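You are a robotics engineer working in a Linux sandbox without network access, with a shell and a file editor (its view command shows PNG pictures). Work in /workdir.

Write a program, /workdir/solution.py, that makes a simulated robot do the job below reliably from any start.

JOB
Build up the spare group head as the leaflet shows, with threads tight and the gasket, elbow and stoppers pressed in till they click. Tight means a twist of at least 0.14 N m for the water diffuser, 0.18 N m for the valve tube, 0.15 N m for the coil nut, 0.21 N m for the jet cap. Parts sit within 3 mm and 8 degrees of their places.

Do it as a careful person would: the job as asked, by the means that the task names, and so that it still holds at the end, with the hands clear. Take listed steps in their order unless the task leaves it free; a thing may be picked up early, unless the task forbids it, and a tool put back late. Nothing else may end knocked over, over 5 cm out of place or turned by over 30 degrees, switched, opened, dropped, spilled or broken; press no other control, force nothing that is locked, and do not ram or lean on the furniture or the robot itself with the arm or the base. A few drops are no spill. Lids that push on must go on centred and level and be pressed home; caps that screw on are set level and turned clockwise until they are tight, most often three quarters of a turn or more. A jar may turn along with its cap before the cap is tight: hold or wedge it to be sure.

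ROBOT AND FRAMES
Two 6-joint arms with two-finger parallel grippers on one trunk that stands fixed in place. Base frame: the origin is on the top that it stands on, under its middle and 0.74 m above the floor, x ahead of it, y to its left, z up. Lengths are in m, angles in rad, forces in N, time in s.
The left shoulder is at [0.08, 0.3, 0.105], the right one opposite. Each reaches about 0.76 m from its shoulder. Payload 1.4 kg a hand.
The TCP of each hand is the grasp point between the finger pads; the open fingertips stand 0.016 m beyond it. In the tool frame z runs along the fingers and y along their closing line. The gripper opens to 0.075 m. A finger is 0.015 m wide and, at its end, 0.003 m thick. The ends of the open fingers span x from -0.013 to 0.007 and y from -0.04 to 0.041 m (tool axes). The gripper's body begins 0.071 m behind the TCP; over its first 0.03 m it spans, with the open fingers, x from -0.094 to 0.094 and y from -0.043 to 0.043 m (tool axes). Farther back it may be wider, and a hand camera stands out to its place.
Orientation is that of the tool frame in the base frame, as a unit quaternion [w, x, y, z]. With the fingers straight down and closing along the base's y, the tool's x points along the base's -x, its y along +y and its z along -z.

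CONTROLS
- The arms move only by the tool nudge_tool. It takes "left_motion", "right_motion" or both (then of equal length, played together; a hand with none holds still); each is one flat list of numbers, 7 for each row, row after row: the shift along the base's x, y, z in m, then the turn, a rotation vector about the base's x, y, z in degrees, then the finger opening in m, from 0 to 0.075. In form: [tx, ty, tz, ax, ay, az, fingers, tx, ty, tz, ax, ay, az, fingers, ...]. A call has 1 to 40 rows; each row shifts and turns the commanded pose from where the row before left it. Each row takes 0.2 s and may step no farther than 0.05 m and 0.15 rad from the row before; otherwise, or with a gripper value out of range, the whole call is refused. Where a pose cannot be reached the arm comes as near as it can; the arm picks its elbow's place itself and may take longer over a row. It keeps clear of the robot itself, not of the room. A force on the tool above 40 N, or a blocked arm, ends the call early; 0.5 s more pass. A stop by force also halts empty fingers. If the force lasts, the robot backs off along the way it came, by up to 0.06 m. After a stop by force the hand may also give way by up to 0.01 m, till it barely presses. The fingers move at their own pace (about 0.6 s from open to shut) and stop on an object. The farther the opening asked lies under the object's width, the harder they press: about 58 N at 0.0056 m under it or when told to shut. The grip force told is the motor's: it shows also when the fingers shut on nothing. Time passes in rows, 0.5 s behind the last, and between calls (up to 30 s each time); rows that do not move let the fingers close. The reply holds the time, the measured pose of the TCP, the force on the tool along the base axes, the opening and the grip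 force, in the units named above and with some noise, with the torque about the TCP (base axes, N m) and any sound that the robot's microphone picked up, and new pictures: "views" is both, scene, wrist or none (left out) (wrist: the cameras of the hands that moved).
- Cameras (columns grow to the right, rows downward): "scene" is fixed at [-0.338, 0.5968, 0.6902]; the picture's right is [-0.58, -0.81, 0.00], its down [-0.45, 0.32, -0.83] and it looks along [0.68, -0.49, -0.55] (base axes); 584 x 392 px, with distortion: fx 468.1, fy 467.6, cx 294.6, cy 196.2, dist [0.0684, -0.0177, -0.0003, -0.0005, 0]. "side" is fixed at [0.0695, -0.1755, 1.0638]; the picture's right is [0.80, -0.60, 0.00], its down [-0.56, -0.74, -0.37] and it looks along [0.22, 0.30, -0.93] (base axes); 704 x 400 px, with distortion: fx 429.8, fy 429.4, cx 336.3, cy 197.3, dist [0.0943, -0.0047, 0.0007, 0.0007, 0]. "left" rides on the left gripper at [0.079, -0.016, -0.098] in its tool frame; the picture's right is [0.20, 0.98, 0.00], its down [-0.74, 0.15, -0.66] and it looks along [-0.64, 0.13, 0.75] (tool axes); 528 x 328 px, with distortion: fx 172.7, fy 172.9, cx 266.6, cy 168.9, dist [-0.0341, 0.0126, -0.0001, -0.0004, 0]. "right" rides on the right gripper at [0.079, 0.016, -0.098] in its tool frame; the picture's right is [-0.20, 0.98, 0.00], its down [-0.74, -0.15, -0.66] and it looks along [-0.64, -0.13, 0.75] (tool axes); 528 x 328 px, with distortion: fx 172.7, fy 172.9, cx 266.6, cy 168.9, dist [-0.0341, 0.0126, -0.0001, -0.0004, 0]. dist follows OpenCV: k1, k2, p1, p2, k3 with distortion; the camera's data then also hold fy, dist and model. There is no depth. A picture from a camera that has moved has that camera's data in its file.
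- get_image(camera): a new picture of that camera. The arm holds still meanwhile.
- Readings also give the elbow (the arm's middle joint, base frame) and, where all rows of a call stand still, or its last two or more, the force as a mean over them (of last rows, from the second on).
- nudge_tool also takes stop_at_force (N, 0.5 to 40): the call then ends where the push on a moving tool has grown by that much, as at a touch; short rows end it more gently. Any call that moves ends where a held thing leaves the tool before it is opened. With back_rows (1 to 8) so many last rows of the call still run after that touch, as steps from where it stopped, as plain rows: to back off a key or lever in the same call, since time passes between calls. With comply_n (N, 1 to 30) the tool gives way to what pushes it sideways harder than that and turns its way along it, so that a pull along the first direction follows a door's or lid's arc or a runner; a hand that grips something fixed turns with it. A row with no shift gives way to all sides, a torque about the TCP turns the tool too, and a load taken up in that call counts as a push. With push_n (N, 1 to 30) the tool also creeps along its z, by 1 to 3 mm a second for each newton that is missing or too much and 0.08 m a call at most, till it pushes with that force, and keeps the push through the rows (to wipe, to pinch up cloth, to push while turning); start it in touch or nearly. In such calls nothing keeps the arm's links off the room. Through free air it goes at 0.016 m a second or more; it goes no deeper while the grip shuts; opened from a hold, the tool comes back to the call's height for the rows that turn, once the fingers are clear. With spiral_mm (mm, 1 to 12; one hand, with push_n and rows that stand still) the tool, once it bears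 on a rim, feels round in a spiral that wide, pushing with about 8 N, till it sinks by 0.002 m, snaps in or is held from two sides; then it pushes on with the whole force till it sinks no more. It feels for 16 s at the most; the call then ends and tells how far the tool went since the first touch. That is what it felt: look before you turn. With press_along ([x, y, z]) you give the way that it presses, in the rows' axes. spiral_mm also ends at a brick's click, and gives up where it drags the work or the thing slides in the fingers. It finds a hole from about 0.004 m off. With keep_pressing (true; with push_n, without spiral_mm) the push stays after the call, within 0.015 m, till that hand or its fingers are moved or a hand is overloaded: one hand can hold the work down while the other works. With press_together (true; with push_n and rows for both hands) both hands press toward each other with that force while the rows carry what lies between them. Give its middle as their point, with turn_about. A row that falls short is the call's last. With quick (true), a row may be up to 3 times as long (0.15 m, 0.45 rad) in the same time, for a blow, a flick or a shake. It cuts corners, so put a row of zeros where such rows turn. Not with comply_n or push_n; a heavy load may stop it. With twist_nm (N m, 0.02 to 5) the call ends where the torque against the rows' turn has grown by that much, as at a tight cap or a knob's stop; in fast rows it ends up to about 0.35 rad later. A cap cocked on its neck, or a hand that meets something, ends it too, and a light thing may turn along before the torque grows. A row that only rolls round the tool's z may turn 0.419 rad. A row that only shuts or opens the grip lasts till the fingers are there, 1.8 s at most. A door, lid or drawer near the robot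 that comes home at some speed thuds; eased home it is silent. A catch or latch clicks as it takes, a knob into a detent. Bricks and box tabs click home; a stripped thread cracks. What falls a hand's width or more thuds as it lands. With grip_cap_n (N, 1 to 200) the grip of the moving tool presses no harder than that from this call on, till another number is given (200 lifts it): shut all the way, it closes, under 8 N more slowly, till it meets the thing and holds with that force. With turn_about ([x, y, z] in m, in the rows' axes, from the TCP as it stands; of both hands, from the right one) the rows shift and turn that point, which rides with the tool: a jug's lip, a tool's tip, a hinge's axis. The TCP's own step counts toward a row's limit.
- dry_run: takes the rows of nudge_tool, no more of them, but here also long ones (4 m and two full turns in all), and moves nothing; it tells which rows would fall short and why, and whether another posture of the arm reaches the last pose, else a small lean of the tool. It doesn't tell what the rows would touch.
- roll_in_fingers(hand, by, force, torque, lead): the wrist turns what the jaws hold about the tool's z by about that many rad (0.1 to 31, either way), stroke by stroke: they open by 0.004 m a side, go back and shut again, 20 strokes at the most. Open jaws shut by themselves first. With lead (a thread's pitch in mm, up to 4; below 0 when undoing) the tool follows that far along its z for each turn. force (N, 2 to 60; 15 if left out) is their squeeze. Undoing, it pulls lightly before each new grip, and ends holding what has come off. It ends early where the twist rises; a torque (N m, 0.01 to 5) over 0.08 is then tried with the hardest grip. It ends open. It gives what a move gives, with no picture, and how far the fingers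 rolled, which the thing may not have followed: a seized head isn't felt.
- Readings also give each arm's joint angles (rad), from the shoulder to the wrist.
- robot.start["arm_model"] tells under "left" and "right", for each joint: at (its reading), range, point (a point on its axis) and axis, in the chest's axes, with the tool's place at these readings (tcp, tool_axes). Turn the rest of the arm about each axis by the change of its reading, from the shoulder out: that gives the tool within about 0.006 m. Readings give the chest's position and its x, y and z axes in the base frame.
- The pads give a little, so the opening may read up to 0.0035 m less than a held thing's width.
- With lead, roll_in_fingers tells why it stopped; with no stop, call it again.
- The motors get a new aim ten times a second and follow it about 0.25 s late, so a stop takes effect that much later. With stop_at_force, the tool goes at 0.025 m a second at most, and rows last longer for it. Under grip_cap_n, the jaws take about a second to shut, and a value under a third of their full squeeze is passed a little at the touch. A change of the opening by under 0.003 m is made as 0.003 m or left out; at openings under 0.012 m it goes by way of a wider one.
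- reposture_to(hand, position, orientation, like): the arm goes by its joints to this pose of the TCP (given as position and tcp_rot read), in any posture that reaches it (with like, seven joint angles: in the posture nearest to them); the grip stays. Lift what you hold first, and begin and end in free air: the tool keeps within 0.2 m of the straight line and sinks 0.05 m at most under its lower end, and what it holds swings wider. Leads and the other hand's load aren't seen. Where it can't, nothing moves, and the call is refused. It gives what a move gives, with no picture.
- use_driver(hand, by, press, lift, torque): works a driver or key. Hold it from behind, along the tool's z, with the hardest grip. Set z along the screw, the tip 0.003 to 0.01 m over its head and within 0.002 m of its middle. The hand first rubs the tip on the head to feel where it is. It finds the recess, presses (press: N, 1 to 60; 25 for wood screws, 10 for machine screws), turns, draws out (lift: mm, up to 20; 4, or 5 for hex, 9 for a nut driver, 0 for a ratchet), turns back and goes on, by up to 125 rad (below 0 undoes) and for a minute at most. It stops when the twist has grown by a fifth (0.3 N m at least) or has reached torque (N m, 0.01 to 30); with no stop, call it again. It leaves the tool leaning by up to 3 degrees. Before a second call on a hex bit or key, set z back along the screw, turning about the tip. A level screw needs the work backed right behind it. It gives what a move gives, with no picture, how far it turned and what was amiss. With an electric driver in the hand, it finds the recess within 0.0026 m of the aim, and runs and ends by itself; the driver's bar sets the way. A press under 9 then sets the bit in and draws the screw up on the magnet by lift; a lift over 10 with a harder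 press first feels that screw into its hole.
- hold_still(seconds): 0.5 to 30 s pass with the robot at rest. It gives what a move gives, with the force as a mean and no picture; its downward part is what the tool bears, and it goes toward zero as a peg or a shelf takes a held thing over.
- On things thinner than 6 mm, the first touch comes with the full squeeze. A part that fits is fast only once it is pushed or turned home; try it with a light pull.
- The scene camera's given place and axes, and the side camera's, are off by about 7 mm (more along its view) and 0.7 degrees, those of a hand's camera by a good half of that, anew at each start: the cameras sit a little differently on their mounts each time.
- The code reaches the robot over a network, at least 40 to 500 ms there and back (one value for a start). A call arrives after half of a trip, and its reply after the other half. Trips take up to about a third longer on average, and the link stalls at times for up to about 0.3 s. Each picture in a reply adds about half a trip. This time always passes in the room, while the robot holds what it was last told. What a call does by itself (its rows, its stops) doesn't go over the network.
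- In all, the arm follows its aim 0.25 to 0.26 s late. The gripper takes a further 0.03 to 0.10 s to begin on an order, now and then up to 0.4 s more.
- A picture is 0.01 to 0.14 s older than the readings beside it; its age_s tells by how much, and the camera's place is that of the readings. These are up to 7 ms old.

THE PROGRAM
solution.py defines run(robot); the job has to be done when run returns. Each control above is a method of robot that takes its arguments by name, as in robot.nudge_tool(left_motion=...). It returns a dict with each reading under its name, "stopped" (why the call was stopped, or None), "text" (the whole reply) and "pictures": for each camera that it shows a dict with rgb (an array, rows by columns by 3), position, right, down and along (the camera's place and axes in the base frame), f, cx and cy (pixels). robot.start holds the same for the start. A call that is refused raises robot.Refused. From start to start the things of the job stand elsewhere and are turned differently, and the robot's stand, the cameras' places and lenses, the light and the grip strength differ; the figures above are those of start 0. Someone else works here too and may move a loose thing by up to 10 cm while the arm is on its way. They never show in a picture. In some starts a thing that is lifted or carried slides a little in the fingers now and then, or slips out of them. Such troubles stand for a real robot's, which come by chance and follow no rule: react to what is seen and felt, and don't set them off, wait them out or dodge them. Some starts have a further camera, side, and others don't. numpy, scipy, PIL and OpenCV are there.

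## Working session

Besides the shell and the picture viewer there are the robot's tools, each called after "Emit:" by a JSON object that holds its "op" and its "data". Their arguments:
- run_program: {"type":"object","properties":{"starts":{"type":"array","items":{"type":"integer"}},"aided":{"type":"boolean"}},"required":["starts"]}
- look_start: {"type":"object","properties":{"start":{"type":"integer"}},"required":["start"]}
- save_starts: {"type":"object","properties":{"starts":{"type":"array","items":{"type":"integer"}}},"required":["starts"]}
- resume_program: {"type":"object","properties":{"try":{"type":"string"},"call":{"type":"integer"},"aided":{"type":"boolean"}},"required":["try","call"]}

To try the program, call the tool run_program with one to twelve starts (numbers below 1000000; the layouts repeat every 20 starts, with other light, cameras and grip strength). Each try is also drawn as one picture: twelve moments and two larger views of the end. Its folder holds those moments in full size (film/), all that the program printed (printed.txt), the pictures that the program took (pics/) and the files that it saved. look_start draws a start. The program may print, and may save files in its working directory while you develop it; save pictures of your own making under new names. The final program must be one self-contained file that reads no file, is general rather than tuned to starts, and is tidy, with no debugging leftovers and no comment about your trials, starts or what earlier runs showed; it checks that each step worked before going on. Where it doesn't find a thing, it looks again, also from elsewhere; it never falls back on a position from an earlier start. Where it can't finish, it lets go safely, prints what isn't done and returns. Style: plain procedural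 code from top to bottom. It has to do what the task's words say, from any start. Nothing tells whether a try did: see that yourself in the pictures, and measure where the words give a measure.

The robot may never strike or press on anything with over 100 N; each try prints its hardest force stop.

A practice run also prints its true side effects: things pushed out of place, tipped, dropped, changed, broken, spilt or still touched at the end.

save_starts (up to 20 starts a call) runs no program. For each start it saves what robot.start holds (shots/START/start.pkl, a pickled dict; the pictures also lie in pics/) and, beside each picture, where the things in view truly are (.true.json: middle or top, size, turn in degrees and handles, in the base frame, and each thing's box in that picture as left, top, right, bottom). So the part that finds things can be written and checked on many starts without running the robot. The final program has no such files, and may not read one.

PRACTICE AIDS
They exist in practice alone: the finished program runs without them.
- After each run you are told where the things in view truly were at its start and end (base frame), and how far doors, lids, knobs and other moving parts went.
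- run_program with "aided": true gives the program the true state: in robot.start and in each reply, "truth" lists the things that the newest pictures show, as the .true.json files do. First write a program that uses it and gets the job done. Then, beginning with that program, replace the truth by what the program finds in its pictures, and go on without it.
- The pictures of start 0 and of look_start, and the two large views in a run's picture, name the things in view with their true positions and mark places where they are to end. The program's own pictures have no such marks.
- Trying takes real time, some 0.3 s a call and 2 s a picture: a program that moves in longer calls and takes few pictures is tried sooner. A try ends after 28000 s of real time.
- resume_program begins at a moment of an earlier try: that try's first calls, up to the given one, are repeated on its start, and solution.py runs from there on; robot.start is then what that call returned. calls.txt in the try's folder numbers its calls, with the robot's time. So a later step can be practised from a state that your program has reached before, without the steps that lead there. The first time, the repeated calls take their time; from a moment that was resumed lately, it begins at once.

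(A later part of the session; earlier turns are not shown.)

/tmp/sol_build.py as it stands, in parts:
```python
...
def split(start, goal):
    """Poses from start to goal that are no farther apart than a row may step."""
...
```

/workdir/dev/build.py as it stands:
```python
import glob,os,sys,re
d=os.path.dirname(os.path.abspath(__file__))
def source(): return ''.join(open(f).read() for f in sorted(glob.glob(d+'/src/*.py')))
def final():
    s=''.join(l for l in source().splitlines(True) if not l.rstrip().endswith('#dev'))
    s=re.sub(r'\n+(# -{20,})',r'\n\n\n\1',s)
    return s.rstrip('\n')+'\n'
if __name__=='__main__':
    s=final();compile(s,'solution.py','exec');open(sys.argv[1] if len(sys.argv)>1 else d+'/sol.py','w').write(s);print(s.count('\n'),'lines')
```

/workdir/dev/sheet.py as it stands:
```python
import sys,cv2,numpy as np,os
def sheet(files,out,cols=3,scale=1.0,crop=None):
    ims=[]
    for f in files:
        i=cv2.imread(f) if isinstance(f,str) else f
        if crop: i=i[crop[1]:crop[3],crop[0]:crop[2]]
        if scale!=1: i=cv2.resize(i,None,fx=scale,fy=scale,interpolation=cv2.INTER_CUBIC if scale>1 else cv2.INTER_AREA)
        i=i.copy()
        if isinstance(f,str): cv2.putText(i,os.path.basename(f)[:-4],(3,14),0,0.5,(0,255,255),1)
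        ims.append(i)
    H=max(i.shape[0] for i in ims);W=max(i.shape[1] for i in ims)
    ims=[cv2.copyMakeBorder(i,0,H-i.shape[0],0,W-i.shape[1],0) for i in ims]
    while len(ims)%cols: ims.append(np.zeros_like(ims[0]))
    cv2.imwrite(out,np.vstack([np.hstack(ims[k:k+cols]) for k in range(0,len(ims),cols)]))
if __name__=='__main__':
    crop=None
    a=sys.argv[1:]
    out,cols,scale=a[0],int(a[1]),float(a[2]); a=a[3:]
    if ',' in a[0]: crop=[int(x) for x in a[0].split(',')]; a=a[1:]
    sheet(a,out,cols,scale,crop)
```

View /workdir/runs/059_start92/film.png

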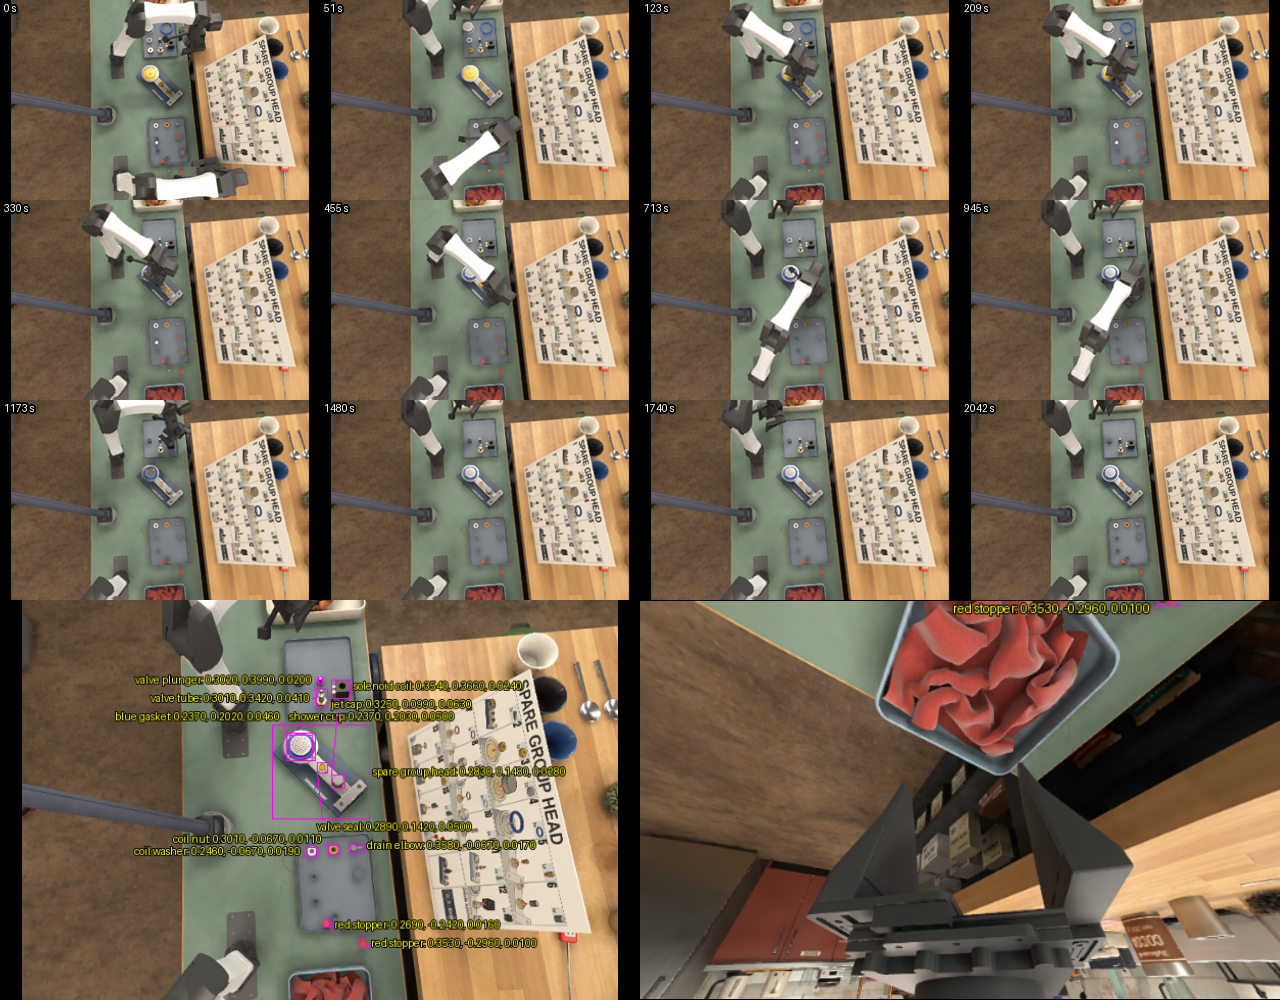

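```bash
cd /workdir; ls runs/059_start84/film; ls runs/059_start92/pics | wc -l; ls runs/059_start92/pics | tail -70 | tr '\n' ' '; cat runs/059_start92/printed.txt; sed -n 1,200p dev/tools.py | grep -n "^def "
```

```text
00_0s.png
01_57s.png
02_121s.png
03_195s.png
04_321s.png
05_463s.png
06_742s.png
07_964s.png
08_1190s.png
09_1466s.png
10_1713s.png
11_2071s.png
440
638_right.json 638_right.png 639_right.json 639_right.png 640_right.json 640_right.png 641_right.json 641_right.png 642_right.json 642_right.png 643_right.json 643_right.png 644_right.json 644_right.png 645_right.json 645_right.png 647_left.json 647_left.png 648_left.json 648_left.png 649_left.json 649_left.png 650_left.json 650_left.png 651_left.json 651_left.png 652_left.json 652_left.png 653_left.json 653_left.png 655_left.json 655_left.png 656_left.json 656_left.png 657_left.json 657_left.png 658_left.json 658_left.png 659_left.json 659_left.png 661_left.json 661_left.png 662_left.json 662_left.png 663_left.json 663_left.png 665_right.json 665_right.png 666_right.json 666_right.png 667_right.json 667_right.png 670_left.json 670_left.png 671_left.json 671_left.png 672_left.json 672_left.png 674_right.json 674_right.png 675_right.json 675_right.png 676_right.json 676_right.png 677_right.json 677_right.png 678_right.json 678_right.png 679_right.json 679_right.png Stopped because the left arm fell short. Not fitted: valve plunger, valve tube, solenoid coil, coil washer, coil nut, drain elbow, red stopper, red stopper.
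7:def load(fn):
12:def offline(start):
14:def view_of(r,h):
16:def draw(view,items,scale=3,crop=None,rot=True,label=''):
31:def around(view,items,point,half=30,size=240,label=''):
46:def extra_text(r): return ' | '.join(l for l in r['text'].split('\n') if not l.startswith(('clock','left_','right_','chest','left joints','right joints','truth','stops so far')))
47:def note(*a):
50:def checkpoint(name):
53:def restore(robot,path):
55:def truth(name,r=None):
58:def show(hand,tag=''):
61:def save(im,name): cv2.imwrite(name+'.png',im)
63:def DEBUG(view,part,found,tag):
69:def true_local(name,r=None):
73:def true_parts(things):
80:def part_named(name,k=0): return [p for p in job.parts if p.name==name][k]
82:def snap(n):
86:def survey_log(k):
96:def VERBOSE(*a): pass
97:def true_head(T):
99:def calibrated(k):
103:def local_truth(views,T):
115:def FOUND(part,found):
117:def OBSERVED(view,body,found,change,chi):
120:def STEP(p): job.current=p;note('STEP',p.name,job.robot.n,'clock',job.reply['clock'],time.strftime('%H:%M:%S'))
121:def DONE(p): note('DONE',p.name,true_local(p.name));flush(8,p.name)
122:def flush(cols=8,name='end'):
126:def my_start(): return int(os.getcwd().split('start')[-1])
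127:def dev_run(robot):
131:def resume(robot,run,n):
141:def dev_resume(robot,run,n,count=99):
149:def view_at(run,n,hand=None):
156:def surveyed(k):
164:def run_survey(run):
173:def strip(rows,fn='/tmp/z.png',size=240): cv2.imwrite(fn,np.vstack([np.hstack([cv2.resize(i,(size,size)) for i in r]+[np.zeros((size,size,3),'u1')]*(max(map(len,rows))-len(r))) for r in rows]))
```

```bash
cd /workdir; sed -n 215,283p dev/src/c_arms.py; cat dev/src/e_room.py
```

```text
def swivel(hand, goal):
    """Turns the open hand round what stands between its fingers."""
    move(hand, *steps(hand, where(hand), goal, 44, 20), pace=48, roll=24)


def settle(hand, goal, within=0.5, tries=4):
    """Corrects the tool's pose in free air until it is this near to the goal."""
    for _ in range(tries):
        miss = untwist(inv(where(hand)) @ goal)
        if norm(miss[:3]) < within and np.degrees(norm(miss[3:])) < 2 * within:
            break
        note_sag(hand)
        move(hand, goal, pace=8, rest=2)


def sink(hand, goal, by):
    """Lowers the command, and steers the tool back over the goal as far as that takes little force."""
    aim = order(hand, goal, hand.sag + np.clip(lag(hand), -MOST_STEERING, MOST_STEERING))
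    aim[2, 3] = hand.aim[2, 3] - by
    play(hand, steps(hand, hand.aim, aim, 2.5))


def height_over(hand, goal):
    return where(hand)[2, 3] - goal[2, 3]


def lower(hand, goal, stage=4, most_lag=6):
    """Goes down to the goal by stages, until the tool is there or is held up."""
    for _ in range(40):
        if height_over(hand, goal) < 0.7 or lag(hand)[2] > most_lag or force(hand)[2] > 18:
            break
        sink(hand, goal, np.clip(height_over(hand, goal), 2, stage))
        note("  low", job.robot.n, (where(hand)[:3, 3] - goal[:3, 3]).round(1), "lag %.1f" % lag(hand)[2], force(hand), true_local(job.current.name))  #dev


def ease_down(hand, goal):
    """Lowers the tool through free air, and counts what it then lags behind as the joints' friction."""
    lower(hand, goal, 4, 11)
    if height_over(hand, goal) < 0.7:
        hand.sag[2] += max(0, lag(hand)[2] - 2)


def wiggle(hand, radius):
    """Circles the command out to this radius and back, so that a part that bears lightly on a rim slides off it."""
    sizes = radius * np.minimum(1, 1.5 * np.sin(np.linspace(0, np.pi, 22)[1:]))
    play(hand, [at(*moved(at(yaw=45 * count), [size, 0, 0])) @ hand.aim for count, size in enumerate(sizes)])


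def relax(hand):
    """Stops pushing on whatever the tool touches."""
    move(hand, where(hand), pace=6)


def raised(pose, by):
    return at(z=by) @ pose


def in_reach(hand, pose):
    """The pose, with the fingers leaning away from the arm's base and turned as little as brings it within reach."""
    pivot = at(*pose[:3, 3], bearing(pose[:2, 3] - hand.base))
    poses = [pivot @ twist(np.radians([0, 0, 0, 0, -lean, turn])) @ inv(pivot) @ pose
             for lean, turn in grid(range(0, 21, 2), [0, 5, -5])]
    return poses[np.argmax(np.minimum(reach_margin(hand, poses), 2.5))]


def withdraw(hand, by, **options):
    return move(hand, in_reach(hand, raised(where(hand), by)), pace=10, **options)

# ---------------------------------------------------------------- the room
# Obstacles are kept as a map of heights. job.ground holds the furniture; the head, the trays and the parts are
# drawn on it, and the map is widened by three margins: for the fingertips, the fingers and the rest of the hand.

CELL, CORNER, CELLS = 2, np.array([-200, -800]), (800, 420)
MARGINS = np.array([2, 5, 11])


def cells(points):
    return (np.asarray(points)[..., :2] - CORNER) / CELL


def rim_points(solid):
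    corners = circle(solid.middle, solid.radius, 0, 5)[:, :2] if solid.corners is None else solid.corners
    return out_of_solid(solid, np.array([[*corner, z] for corner in corners for z in (solid.low, solid.high)]))


def built():
    """The head's shape with the parts that are on it."""
    return HEAD + job.added


def loose(*without):
    """The shapes and poses of the parts that lie about."""
    return [(SHAPES[part.name], part.pose) for part in job.parts
            if part.pose is not None and not any(part is other for other in without)]


def rims():
    return [(RIM, body_pose(body)) for body in ("left tray", "right tray")]


def partner(hand):
    return job.hands[hand is job.hands[0]]


def map_room(hand, *without, least=0):
    """Draws the map afresh for this hand, without these parts."""
    heights = np.zeros(CELLS, "f4")
    for body in ("left tray", "right tray"):
        rim = np.round(cells(moved(body_pose(body), rim_points(TRAY[0])[::2]) * 0.98 + body_pose(body)[:3, 3] * 0.02))
        cv2.fillConvexPoly(heights, rim.astype("i4"), FLOOR)
        cv2.polylines(heights, [rim.astype("i4")], True, TRAY[0].high, 2)
    other = partner(hand)
    things = [(built(), body_pose("head")), (ROBOT, at()), (PARKED, at(*parking(other)[:2, 3])), (UPPER_ARM, at(*other.base))]
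    solids = [moved(pose, rim_points(solid)) for shape, pose in things + loose(*without) for solid in shape]
    for points in sorted(solids, key=lambda points: points[:, 2].max()):
        cv2.fillConvexPoly(heights, cv2.convexHull(np.round(cells(points)).astype("i4")), points[:, 2].max())
    heights = np.maximum(np.maximum(heights, least), job.ground)
    job.heights = np.array([cv2.dilate(heights, round_kernel(2 * margin)) + margin - 2 for margin in MARGINS])


def round_kernel(size):
    return cv2.getStructuringElement(cv2.MORPH_ELLIPSE, (int(size) // CELL | 1,) * 2)


def hand_points(hand, width):
    """Points all over the hand, in the tool's frame, each with the number of its margin."""
    points = []
    for z in (15, 11, 8, 2, -4, -12, -20, -30, -40, -50, -62):
        front, back = np.interp(z, [-66, -36, 7, 15], [-92, -47, -7.5, -2]), np.interp(z, [10, 15], [7.5, 2])
        thick = np.interp(z, [-62, -16, 16], [27, 7.6, 3.3])
        points += [[x, side * (width / 2 + y), z, z < -4] for side in (1, -1)
                   for x in np.linspace(front, back, 3 - int(front) // 20)
                   for y in (0, np.interp(x, [front, max(front + 1, -8)], [3 + max(0, -z - 40), thick]))]
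    body = grid(np.linspace(-94, 10, 6), np.linspace(-1, 1, 5) * max(43, width / 2 + 28), [-68, -104], [2])
    camera = grid([60, 80, 100], np.array([-23, 0, 23]) - 16 * hand.side, [-88, -128], [2])
    return np.vstack([points, body, camera])


def clearance(hand, poses, width, least_margin=0, load=None):
    """How well the hand, the wrist and the load keep clear of the map and of the arm itself in each of these poses."""
    points = hand_points(hand, width)
    if load is not None:
        points = np.vstack([points, np.c_[load, np.zeros(len(load))]])
    angles, wrist = arm_shape(hand, poses)
    places = np.hstack([points[:, :3] @ np.swapaxes(poses[:, :3, :3], 1, 2) + poses[:, None, :3, 3], wrist])
    margin = np.r_[np.maximum(points[:, 3], least_margin), [2] * len(WRIST_HULL)].astype(int)
    index = np.clip(cells(places) + 0.5, 0, np.array(CELLS[::-1]) - 1).astype(int)
    return np.minimum((places[..., 2] - job.heights[margin, index[..., 1], index[..., 0]]).min(1), own_room(hand, poses, angles))


def load_points(hand):
    if hand.held is not None:
        return moved(hand.held.grip, np.vstack([rim_points(solid) for solid in SHAPES[hand.held.name]]))


def polar(hand, radius, swing, z, lean):
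    return posture([*hand.base + radius * rotation([0, 0, np.radians(swing)])[:2, 0], z], swing, lean)


def waypoints(hand, ends):
    """Poses to stop at on a way: above its ends, there also drawn in and turned straight, and all round the arm's base."""
    stops = [polar(hand, radius, hand.side * swing, z, lean) for swing in range(-80, 61, 20)
             for radius, z, lean in ((200, 130, 0), (280, 120, 10), (360, 110, 15), (440, 110, 20), (520, 110, 30),
                                     (240, 190, 20), (320, 180, 25), (400, 180, 25), (480, 170, 30))]
    for end, (inward, rise) in itertools.product(ends, [(0, 12), (0, 25), (0, 50), (0, 80), (0, 120),
                                                        (40, 10), (40, 40), (90, 25), (90, 70)]):
        radial = bearing(end[:2, 3] - hand.base)
        place = end[:3, 3] + moved(at(yaw=radial), [-inward, 0, rise])
        stops += [frame(end[:3, :3], place), posture(place, yaw_of(end)), posture(place, radial, 15)]
    return np.array(stops)


def route(hand, goal, width, margin):
    """The shortest way to the goal that keeps clear of everything, as a list of stops; None if there is none."""
    ends, load = np.array([where(hand), goal]), load_points(hand)
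    room, stops = clearance(hand, ends, width, margin, load), waypoints(hand, ends)
    stops = np.vstack([ends, stops[(reach_margin(hand, stops) > 2) & (clearance(hand, stops, width, margin, load) > 0)]])

    @functools.cache
    def passable(first, second):
        poses, least = np.array(glide(hand, stops[first], stops[second], 8)), 0
        for end in {first, second} & {0, 1}:
            least = np.minimum(least, (room[end] - 3) * (norm(poses[:, :2, 3] - ends[end, :2, 3], axis=1) < 6))
        return (clearance(hand, poses, width, margin, load) >= least).all()

    places = np.c_[stops[:, :3, 3], 60 * stops[:, :2, 0]]
    apart = norm(places[:, None] - places, axis=2) + 30
    for _ in range(3000):
        following, way = dijkstra(apart, False, 1, return_predecessors=True)[1], [0]
        while following[way[-1]] >= 0:
            way.append(following[way[-1]])
        blocked = next((leg for leg in zip(way, way[1:]) if not passable(*leg)), None)
        if blocked is None:
            return list(stops[way[1:]]) or None
        apart[blocked] = apart[blocked[::-1]] = 0
    return None


def parking(hand):
    return polar(hand, 240, 45 * hand.side, 170, 10)


def parked(hand):
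    return norm(where(hand)[:3, 3] - parking(hand)[:3, 3]) < 30


def way_to(hand, goal, width):
    """The stops of a clear way to the goal, high above everything if that can be; None if there is no way."""
    for least, margin in ((32, 2), (0, 1)):
        map_room(hand, hand.held, least=least)
        stops = route(hand, goal, width, margin)
        if stops:
            return stops
    return None


def travel(hand, goal, width=None, alone=False, **options):
    """Takes the hand to the goal by a clear way, after parking the other one."""
    if not alone:
        park(partner(hand))
    poses, stops = [where(hand)], way_to(hand, goal, max(width or 0, opening(hand)))
    if stops is None:
        raise Trouble("there is no clear way for the %s arm" % hand.name)
    for stop in stops:
        poses += glide(hand, poses[-1], stop, 28) + [stop]
    note_sag(hand)
    reply = move(hand, *poses[1:-1], pace=48, roll=20, width=width, **options)
    if (np.abs(offset(hand)) > MOST_SAG).any():
        hand.aim, hand.sag = read_pose(hand), np.zeros(6)
    return reply


def park(hand):
    if not parked(hand):
        travel(hand, parking(hand), alone=True)


def strain(hand, poses, width, rise):
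    """How awkward each tool pose is, with the way down to it from this height; inf where it is impossible."""
    cost = np.zeros(len(poses))
    for height in np.linspace(0, rise, 2 + int(rise / 20)):
        lifted = at(z=height) @ poses
        margin, room = reach_margin(hand, lifted), clearance(hand, lifted, width)
        spare = clearance(hand, at(z=8) @ lifted, width + 6, 1)
        cost = np.maximum(cost, np.where((margin > 1.5) & (room > 0), 0, np.inf)
                          + np.maximum(7 - margin, 0) + np.clip(5 - spare, 0, 20) / 3)
    cost += 4 * (clearance(hand, at(x=25) @ poses, width) < -150)
    for pose in hand.balked:
        cost += 20 * (norm((poses - pose)[:, :3] * [100, 100, 100, 1], axis=(1, 2)) < 70)
    angles = np.degrees(arm_shape(hand, poses)[0])
    lean = np.degrees(np.arccos(np.clip(-poses[:, 2, 2], -1, 1)))
    return cost + np.abs(angles[:, 4]) / 15 + (angles[:, 5] / 60) ** 2 + lean / 16 + (lean / 14) ** 2
```

```bash
cd /workdir; cat dev/src/f_tracing.py
```

```text
# ---------------------------------------------------------------- finding the parts

MIDDLE = np.array([280, 0, 0])
LIKELY, SURE = 0.36, 0.55


def height_of(name):
    return max(solid.high for solid in SHAPES[name] if solid.frame is None)


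def girth_of(name):
    return max(solid.radius for solid in SHAPES[name])


def period_of(name):
    """After how many degrees a part looks much the same again; nought if it is round."""
    return next(360 if name == "drain elbow" else how.turn for how in LEAFLET if how.name == name)


def support(points):
    """The height of what a part would stand on."""
    return np.select([within("head", points), within("left tray", points) | within("right tray", points)],
                     [HEAD[0].high, FLOOR], 0)


def hue(views, name, poses):
    """How well the colours fit the part's own in each pose, from nought to one."""
    solid, own = SHAPES[name][0], np.array(TINTS.get(name, PLAIN))
    radius = (solid.hole + solid.radius) / 2 if solid.hole else solid.radius * (0.75 if name == "valve tube" else 0.4)
    spots = circle(solid.middle, radius, solid.high - 1, 99)[::2, :3]
    points = spots @ np.swapaxes(poses[:, :3, :3], 1, 2) + poses[:, None, :3, 3]
    total, count = np.zeros(len(poses)), 1
    for view in views:
        colours, weight = glimpse(view, points)
        weight = weight * visible(view, points)
        miss = norm(chroma(colours) - view.hand.tint - own, axis=-1) / (0.05 + 0.3 * norm(own - PLAIN))
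        total, count = total + ((weight > 0) * np.exp(-miss ** 2 / 2)).sum(1), count + (weight > 0).sum(1)
    return total / count


def lowest_of(name, pose):
    return min(moved(pose, rim_points(solid))[:, 2].min() for solid in SHAPES[name])


def resting(name, tilt, spin=0):
    """The pose of a part that is spun, tipped and rests on a level top, with its middle over the origin."""
    pose = twist([0, 0, 0, 0, np.radians(tilt), 0]) @ at(z=-height_of(name) / 2, yaw=spin)
    return raised(pose, -lowest_of(name, pose))


def on_its_side(name, spin=0):
    return resting(name, 98 if name == "valve tube" else 90, spin)


def ways_to_rest(name, tumbled):
    """The poses in which a part may rest on a level top at the origin."""
    ways = [at(yaw=yaw) for yaw in {0: [0], 60: [0, 30]}.get(period_of(name), [0, 22, 45, 67])]
    if tumbled:
        return ([at(yaw=yaw) @ on_its_side(name, spin) for yaw in range(0, 360, 15) for spin in SPINS.get(name, [0])]
                + [way @ resting(name, 180) for way in ways if name in TOP_HEAVY])
    return ways + [at(z=PEG_TOP - FLOOR)] * (height_of(name) < 4)


def polish(views, name, pose, sigma=2):
    """Lays a part that rests at a known height on the pictures."""
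    shape, period, standing = SHAPES[name], period_of(name), abs(pose[2, 2]) > 0.7
    place, turned = at(*pose[:3, 3]), at(*-pose[:3, 3]) @ pose
    yaws = wrap(np.arange(0, period or 1, 7.5), period or 1) if standing else span(10, 5)
    for _ in range(2):
        tries = [place @ at(*shift) @ turned for shift in grid(span(1.5 * sigma, 1), span(1.5 * sigma, 1))]
        total, count = scores(views, shape, place @ turned, tries, 3)
        place = at(*tries[np.argmax(total / np.sqrt(count + 10))][:3, 3])
        if len(yaws) == 1:
            break
        tries = [at(yaw=yaw) @ turned for yaw in yaws]
        turned = max(tries, key=lambda turn: np.subtract(*scores(views, shape, place @ turn, [place @ turn], 3) * np.c_[1, 0.1].T))
        yaws = span(5, 5)
    level = carry_twist(inv(turned))
    doubt = level @ spread(sigma, sigma, 0.5, 0.3, 0.3, 5 if period or not standing else 0.01) @ level.T
    found = fit(views, shape, place @ turned, doubt, (2, 1.5, 1.5))
    found.merit = found.match + 0.35 * hue(views, name, found.pose[None])[0] - 0.15 / max(1, len(views)) ** 2
    return found


def dark_end_first(views, name, pose):
    """The pose of a lying pin or sleeve, turned end for end if need be so that its darker end is its foot."""
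    height, darkness = height_of(name), 0
    for view, (z, way) in itertools.product(views, ((0, -1), (height, 1))):
        points = moved(pose, grid(*[span(0.4, 0.2) * girth_of(name)] * 2, [z]))
        (colours, weight), sight = glimpse(view, points), view.camera[:3, 3] - points[0]
        seen, facing = (weight > 0) & visible(view, points), way * pose[:3, 2] @ sight / norm(sight)
        if seen.mean() > 0.5 and facing > 0.3:
            shade = np.percentile(colours[seen].mean(1), 30) / np.median(view.image[view.free])
            darkness += way * (min(shade, 1) - 0.7) * facing
            note("    end", z, round(shade, 2), round(facing, 2))  #dev
    return pose if darkness >= 0 else pose @ at(z=height) @ twist([0, 0, 0, np.pi, 0, 0])


def brass_at_terminals(view, pose):
    """How much brass the picture shows where a coil in this pose has its terminals."""
    colours, weight = glimpse(view, moved(pose, TERMINALS)[:, None] + np.vstack([np.eye(3), -np.eye(3)]))
    brass = (weight > 0) * np.exp(-(norm(chroma(colours) - view.hand.tint - BRASS, axis=-1) / 0.2) ** 2 / 2)
    return (brass.max(1) * ~hidden(SHAPES["solenoid coil"][:1], (inv(pose) @ view.camera)[:3, 3], TERMINALS)).mean()


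def by_terminals(views, part, pose):
    """Lays the coil on the pictures. It is nearly a cube, so its terminals have to tell which way round it is."""
    def brass(way):
        return sum(brass_at_terminals(view, way) for view in views) / max(1, len(views))

    sides = [(0, 0), (180, 0), (90, 0), (90, 180), (90, -90)] if part.handled else [(0, 0)]
    ways = [pose @ at(yaw=yaw) @ resting(part.name, *side) for side in sides for yaw in (0, 90, 180, 270)]
    fits = [polish(views, part.name, way) for way in sorted(ways, key=brass)[-4 if part.handled else -1:]]
    for one in fits:
        one.merit += brass(one.pose) / 2 + 0.02 * one.pose[2, 2] - 0.2
    return max(fits, key=lambda one: one.merit)


def either_way_up(views, name, pose):
    """Lays a part on the pictures; one that can stand on its head is tried both ways up."""
    poses = [pose]
    if name in TOP_HEAVY and abs(pose[2, 2]) > 0.7:
        poses.append(pose @ resting(name, 180))
    return max((polish(views, name, one) for one in poses), key=lambda found: found.total / np.sqrt(found.count + 10))


def vacant(part, places):
    """Whether the other parts leave room for this one at these places."""
    free = np.ones(len(places), bool)
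    for other in job.parts:
        if other is not part and other.pose is not None:
            apart = norm(places[:, :2] - middle_of(other)[:2], axis=1)
            free &= apart > girth_of(other.name) * 0.8 + girth_of(part.name) * 0.7
    return free


def free_places(part, middle, radius):
    """The places near the middle where the part may stand."""
    places = grid(span(radius, 3), span(radius, 3), [0]) + [*middle[:2], 0]
    places = places[nearest(job.bare, cells(places))]
    places[:, 2] = support(places)
    barred, above = within("head", places, -8) | (places[:, 0] < 110), np.array([0, 0, 1e5])
    if part.handled:
        barred = hidden(built()[1:], above, moved(inv(body_pose("head")), places), 3) | hidden(ROBOT, above, places + [0, 0, 5], 3)
    return places[vacant(part, places) & ~barred]


def middle_of(part):
    return moved(part.pose, [0, 0, height_of(part.name) / 2])


def sightings(views, part, places, tumbled=False):
    """The likeliest poses of the part among these places, the best first."""
    shape, rough = SHAPES[part.name], []
    tiles, labels = np.unique(places[:, :2] // 75, axis=0, return_inverse=True)
    for label in range(len(tiles)):
        own = places[labels.ravel() == label]
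        near = best_views(views, own.mean(0), 4)
        for way in ways_to_rest(part.name, tumbled) if near else []:
            poses = np.tile(way, (len(own), 1, 1))
            poses[:, :3, 3] += own
            colour = hue(near, part.name, poses)
            poses, colour = poses[colour > 0.12], colour[colour > 0.12]
            if len(poses):
                total, count = scores(near, shape, at(*own.mean(0)) @ way, poses, max(3, girth_of(part.name) / 3))
                merit = total / (count + 10) + 0.2 * colour
                rough += [(merit[index], poses[index]) for index in np.argsort(-merit)[:12]]
    found, tried, scale = [], [], [8, 8, 8, 1] if tumbled and part.how.keyed else [0, 0, 8, 1]
    for _, pose in sorted(rough, key=lambda choice: -choice[0]):
        if len(found) < 5 + 4 * tumbled and all(norm((pose - other) * scale) > 7 for other in tried):
            found.append(either_way_up(best_views(views, pose[:3, 3]), part.name, pose))
            tried += [pose, found[-1].pose]
    return sorted(found, key=lambda one: -one.merit)


def candidates(views, part, middle, radius):
    """The likeliest poses of the part near the middle, upright or tumbled, the best first.
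    Each comes with its rivals: other ways to rest in the same place that fit nearly as well."""
    places = free_places(part, middle, radius)
    found = sightings(views, part, places)
    if part.name == "solenoid coil":
        found = [by_terminals(best_views(views, one.pose[:3, 3]), part, one.pose) for one in found]
    elif height_of(part.name) > girth_of(part.name) * 1.3 and (part.handled or not found or found[0].merit < SURE):
        found += sightings(views, part, places, tumbled=True)
    for one in found:
        if lies(one) and len(SHAPES[part.name]) == 1:
            one.pose = dark_end_first(views, part.name, one.pose)
        one.name = part.name
    for one in found:
        one.rivals = [other.pose for other in found if norm(middle_of(other) - middle_of(one)) < 12
                      and norm((other.pose - one.pose)[:3, 2]) > 0.8 and other.merit > one.merit - 0.12]
    return sorted(found, key=lambda one: -one.merit)


def find_parts(views, parts):
    """Shares out the sightings among these parts so that they agree best all told."""
    offers = [(found, row) for row, part in enumerate(parts) for found in candidates(views, part, MIDDLE, 700)]
    offers = sorted((offer for offer in offers if offer[0].merit > LIKELY), key=lambda offer: -offer[0].merit)
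    places = np.array([moved(found.pose, [0, 0, height_of(parts[row].name) / 2])[:2] for found, row in offers])
    merits, chosen = np.zeros((len(parts), len(offers))), {}
    for place, (found, row) in zip(places[::-1], offers[::-1]):
        site = np.argmax(norm(places - place, axis=1) < 16)
        merits[row, site], chosen[row, site] = found.merit, found
    for row, site in sorted(zip(*linear_sum_assignment(-merits)), key=lambda pair: -merits[pair]):
        if merits[row, site] and vacant(parts[row], chosen[row, site].pose[None, :3, 3])[0]:
            parts[row].pose, parts[row].rivals = chosen[row, site].pose, chosen[row, site].rivals
            FOUND(parts[row], chosen[row, site])  #dev


def prepare(views):
    """Makes the pictures ready for finding parts in them."""
    for view in views:
        steady(view)
        view.blockers = [(built(), body_pose("head"))] + rims()
    return views


def survey():
    """Looks the table over with both hands, calibrates them, and finds the head, the trays and the parts."""
    views = [new_view(hand, job.reply) for hand in job.hands]
    for hand in job.hands:
        own = []
        for x, y, z, heading, lean, width in LOOKOUTS:
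            own.append(look(hand, posture([x, hand.side * y, z], hand.side * heading, lean), width=width, pace=45))
        move(hand, parking(hand), pace=45)
        calibrate_mount(hand, own[:5])
        for view in own:
            aim_view(view)
        learn_tint(hand, own)
        views += own
    for view in views:
        aim_view(view)
    find_bodies(views, BODIES, 1000)
    map_ground(views)
    prepare(views)
    for names in BY_SIZE:
        find_parts(views, [part for part in job.parts if part.name in names])


def look_around(places, turns=(-70, 0, 70)):
    """Pictures of these places from several sides, each by the nearest empty hand."""
    views = []
    for place, turn in itertools.product(places, turns):
        hand = min(job.hands, key=lambda hand: (hand.held is not None, norm(place[:2] - hand.base)))
        radial = bearing(place[:2] - hand.base)
        choices = grid(np.arange(170, 520, 25), span(30, 7.5), place[2] + np.array([80, 100, 125, 155]), [-15, 0, 15, 30])
        poses = np.array([posture(polar(hand, out, radial + swing, z, 0)[:3, 3], radial + turn, lean)
                          for out, swing, z, lean in choices])
        ahead = (inv(poses @ hand.camera) @ [*place, 1])[:, :3]
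        cost = norm(ahead, axis=1) + 250 * norm(ahead / norm(ahead, axis=1)[:, None] - [0, -0.3, 0.954], axis=1)
        map_room(hand, least=50)
        cost[~(reach_margin(hand, poses) > 3) | (clearance(hand, poses, 75, 2) < 5)] = np.inf
        if np.isfinite(cost.min()) and way_to(hand, poses[cost.argmin()], 75):
            views.append(new_view(hand, travel(hand, poses[cost.argmin()], 75, rest=2, views="wrist")))
    return views


def find_again(body):
    """Finds a body that has been moved, and takes along the parts that were on it."""
    before = body_pose(body)
    riders = [part for part in job.parts if part.pose is not None and within(body, middle_of(part))]
    find_bodies(look_around(before[:3, 3] + grid([0], [-70, 70], [30])), [body], 140)
    if body != "head":
        put_body(body, body_pose(body) @ at(yaw=180 * (before[:2, 0] @ body_pose(body)[:2, 0] < 0)), 1.5, 0.7)
    for part in riders:
        part.pose = body_pose(body) @ inv(before) @ part.pose
    note("  found again", body, (body_pose(body) - before)[:2, 3].round(), round(yaw_of(inv(before) @ body_pose(body))))  #dev


def search_views(places):
    """Looks round these places, and goes after any body that is not where it was."""
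    views = look_around([np.array([*place[:2], 15]) for place in places])
    for body in BODIES:
        showing = [view for view in views if in_sight(view, body) > 0.25]
        if showing and all(observe(view, body) is None for view in showing):
            find_again(body)
    return prepare(views)


def look_for(part):
    """Searches for a part ever more widely from where it was last, and looks closely at whatever resembles it."""
    part.pose, last, best = None, part.last, SimpleNamespace(merit=LIKELY, pose=None)
    ring = last + np.array([[0, 130, 0], [0, -130, 0], [-100, 0, 0]])
    everywhere = np.vstack([grid([250], [-480, -330, -170, 0, 170, 330, 480], [0]), grid([130], [130, -130], [0])])
    for places, radius in (([last], 125), (ring, 250), (everywhere, 1000)):
        for found in candidates(search_views(places), part, last, radius)[:3]:
            place = found.pose[:3, 3]
            if len(places) == 1 and norm((place - last)[:2]) < 5:
                found.merit += 0.12
            elif found.merit > 0.3 and (len(places) > 1 or norm((place - last)[:2]) > 45):
                found = max(candidates(search_views([place]), part, place, 25), key=lambda one: one.merit, default=best)
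            note("  candidate", found.pose if found.pose is None else found.pose[:3, 3].round(), "%.2f" % found.merit, true_local(part.name))  #dev
            best = max(best, found, key=lambda one: one.merit)
            if best.merit > SURE:
                break
        if best.merit > SURE:
            break
    if best.pose is None:
        raise Trouble("the %s is nowhere to be seen" % part.name)
    part.pose, part.rivals, part.seen_closely = best.pose, best.rivals, True
    FOUND(part, best)  #dev


def sight_head(view):
    """Returns the head's pose as this picture shows it. If it matches poorly, it is sought farther off."""
    found = locate(view, "head")
    if found.match < 0.38:
        believed = job.state.copy(), job.doubt.copy()
        put_body("head", seek([view], built(), body_pose("head"), span(18, 2), span(18, 2), span(9, 1.5), spacing=6), 3, 1.5)
        farther = locate(view, "head")
        if farther.match > max(0.2, found.match + 0.06):
            found = farther
            note("  head moved", (job.state - believed[0])[BODIES["head"]] * [1, 1, 57.3])  #dev
        else:
            job.state, job.doubt = believed
    shift = observe(view, "head", found)
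    if shift is None:
        job.head_lost = True
        raise Trouble("the head is not where it was")
    return shift @ body_pose("head")
```

```bash
cd /workdir/runs/059_start92; ls pics/*.png | sed 's/pics\///; s/.png//' | tr '\n' ' '; echo; cat pics/679_right.json | head -c 900; echo; awk 'NR>=380 && NR<=575 {printf "%s:%s ", $1,$2}' calls.txt
```

```text
000_left 000_right 000_scene 000_side 001_left 002_left 003_left 005_left 006_left 008_left 009_left 011_left 012_left 014_left 016_right 018_right 019_right 021_right 022_right 024_right 025_right 027_right 028_right 030_right 034_left 044_left 045_left 048_left 049_left 063_left 113_left 121_left 122_left 125_left 126_left 139_left 141_left 149_left 150_left 153_left 154_left 163_left 182_right 190_right 191_right 193_right 194_right 206_right 209_left 210_left 214_left 222_left 223_left 226_left 227_left 255_left 256_left 272_left 275_right 282_right 283_right 285_right 286_right 300_right 304_right 316_right 319_right 323_right 324_right 326_right 327_right 337_right 391_left 392_left 395_right 435_left 442_left 443_left 445_left 446_left 463_left 466_left 476_left 495_left 497_left 501_left 502_left 503_left 505_left 514_left 515_left 519_left 520_left 521_left 522_left 523_left 524_left 525_left 527_left 528_left 529_left 530_left 531_left 533_left 534_left 535_left 536_left 537_left 538_left 539_left 541_left 542_left 543_left 544_left 545_left 546_left 547_left 548_left 550_right 551_right 552_right 553_right 555_right 556_right 557_right 558_right 559_right 561_left 562_left 563_left 564_left 565_left 566_left 567_left 568_left 569_left 570_left 572_left 573_left 575_left 576_left 577_left 579_right 580_right 581_right 584_left 585_left 586_left 588_right 589_right 590_right 591_right 592_right 593_right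 598_left 599_left 600_left 605_left 606_left 607_left 609_left 610_left 611_left 612_left 613_left 614_left 615_left 616_left 617_left 620_left 621_left 622_left 623_left 624_left 625_left 626_left 627_left 628_left 629_left 630_left 631_left 632_left 634_left 635_left 637_right 638_right 639_right 640_right 641_right 642_right 643_right 644_right 645_right 647_left 648_left 649_left 650_left 651_left 652_left 653_left 655_left 656_left 657_left 658_left 659_left 661_left 662_left 663_left 665_right 666_right 667_right 670_left 671_left 672_left 674_right 675_right 676_right 677_right 678_right 679_right 
{"position": [0.0925, -0.4184, 0.2043], "right": [0.4756, 0.8717, -0.1181], "down": [0.7801, -0.3559, 0.5146], "along": [0.4066, -0.3368, -0.8492], "f": 172.7, "cx": 266.6, "cy": 168.9, "fy": 172.9, "dist": [-0.0341, 0.0126, -0.0001, -0.0004, 0], "model": "radial", "age_s": 0.023}
380:948.9 381:950.1 382:951.5 383:952.9 384:960.6 385:962.4 386:963.7 387:965.6 388:967.0 389:968.4 390:969.8 391:971.2 392:972.5 393:975.1 394:977.2 395:980.8 396:982.2 397:984.1 398:985.9 399:987.2 400:988.6 401:990.0 402:991.1 403:992.3 404:993.4 405:994.6 406:999.6 407:1004.6 408:1009.5 409:1010.7 410:1012.1 411:1013.5 412:1014.8 413:1016.0 414:1017.5 415:1019.1 416:1024.0 417:1025.9 418:1027.3 419:1028.3 420:1029.7 421:1032.2 422:1033.8 423:1036.0 424:1038.6 425:1040.2 426:1042.3 427:1044.4 428:1046.0 429:1047.4 430:1048.7 431:1050.1 432:1051.5 433:1052.9 434:1054.4 435:1055.7 436:1057.1 437:1058.5 438:1059.9 439:1061.2 440:1062.6 441:1064.0 442:1065.3 443:1067.1 444:1068.9 445:1073.7 446:1075.0 447:1076.9 448:1078.5 449:1079.9 450:1084.9 451:1088.8 452:1092.6 453:1104.8 454:1106.1 455:1108.0 456:1109.4 457:1110.8 458:1112.2 459:1113.5 460:1114.8 461:1116.2 462:1119.0 463:1120.7 464:1122.6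 465:1124.2 466:1125.5 467:1131.1 468:1136.8 469:1140.3 470:1156.6 471:1160.3 472:1164.6 473:1172.6 474:1176.3 475:1180.6 476:1188.6 477:1192.7 478:1196.0 479:1205.1 480:1206.1 481:1209.4 482:1212.7 483:1217.2 484:1221.5 485:1225.7 486:1257.0 487:1261.2 488:1265.5 489:1276.0 490:1279.9 491:1283.8 492:1289.9 493:1294.2 494:1298.5 495:1305.9 496:1310.3 497:1314.4 498:1318.8 499:1324.5 500:1328.4 501:1332.4 502:1337.3 503:1340.6 504:1344.1 505:1350.8 506:1359.0 507:1362.5 508:1366.0 509:1371.3 510:1374.7 511:1378.2 512:1383.8 513:1387.3 514:1391.0 515:1396.3 516:1399.6 517:1402.9 518:1412.0 519:1414.4 520:1419.9 521:1424.2 522:1427.9 523:1431.7 524:1436.0 525:1441.5 526:1479.5 527:1484.4 528:1488.3 529:1492.2 530:1497.5 531:1503.0 532:1507.3 533:1511.6 534:1520.2 535:1524.5 536:1528.8 537:1542.7 538:1544.1 539:1545.4 540:1547.5 541:1550.0 542:1554.2 543:1558.5 544:1574.9 545:1576.3 546:1577.6 547:1583.8 548:1588.1 549:1592.4 550:1601.5 551:1602.7 552:1606.6 553:1610.5 554:1615.2 555:1618.5 556:1621.8 557:1631.5 558:1634.8 559:1638.2 560:1649.8 561:1657.5 562:1661.7 563:1668.9 564:1675.4 565:1679.7 566:1683.2 567:1705.7 568:1710.0 569:1714.3 570:1722.6 571:1726.8 572:1731.1 573:1739.8 574:1744.1 575:1748.4 
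```

```bash
cd /workdir; cat > /tmp/ends.py <<'E'
import cv2,numpy as np
rows=[]
for k in (84,85,86,87,88,89,90,91,93):
    im=cv2.imread('runs/059_start%d/film.png'%k)
    import glob
    f=sorted(glob.glob('runs/059_start%d/film/*.png'%k))[-1]
    a=cv2.imread(f); print(k,a.shape,im.shape)
    a=cv2.resize(a,(620,400))
    cv2.putText(a,str(k),(5,25),0,0.9,(0,255,255),2)
    rows.append(a)
cv2.imwrite('/tmp/ends.png',np.vstack([np.hstack(rows[i:i+3]) for i in (0,3,6)]))
E
python /tmp/ends.py
```

```text
84 (400, 640, 3) (1000, 1280, 3)
85 (400, 640, 3) (1000, 1280, 3)
86 (400, 640, 3) (1000, 1280, 3)
87 (400, 640, 3) (1000, 1280, 3)
88 (400, 640, 3) (1000, 1280, 3)
89 (400, 640, 3) (1000, 1280, 3)
90 (400, 640, 3) (1000, 1280, 3)
91 (400, 640, 3) (1000, 1280, 3)
93 (400, 640, 3) (1000, 1280, 3)
```

```bash
cd /workdir; cat > /tmp/m.py <<'E'
import cv2,numpy as np,sys,glob
run=sys.argv[1]; names=sys.argv[2:]
ims=[]
for n in names:
    f=glob.glob('runs/%s/pics/%s_*.png'%(run,n))[0]
    a=cv2.imread(f); a=cv2.rotate(a,cv2.ROTATE_180)
    cv2.putText(a,f.split('/')[-1][:-4],(5,20),0,0.7,(0,255,255),2); ims.append(a)
while len(ims)%3: ims.append(0*ims[0])
cv2.imwrite('/tmp/m.png',np.vstack([np.hstack(ims[i:i+3]) for i in range(0,len(ims),3)]))
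E
python /tmp/m.py 059_start92 476 495 497 501 502 503 505 514 515 519 520 521
```

```text
(no output)
```

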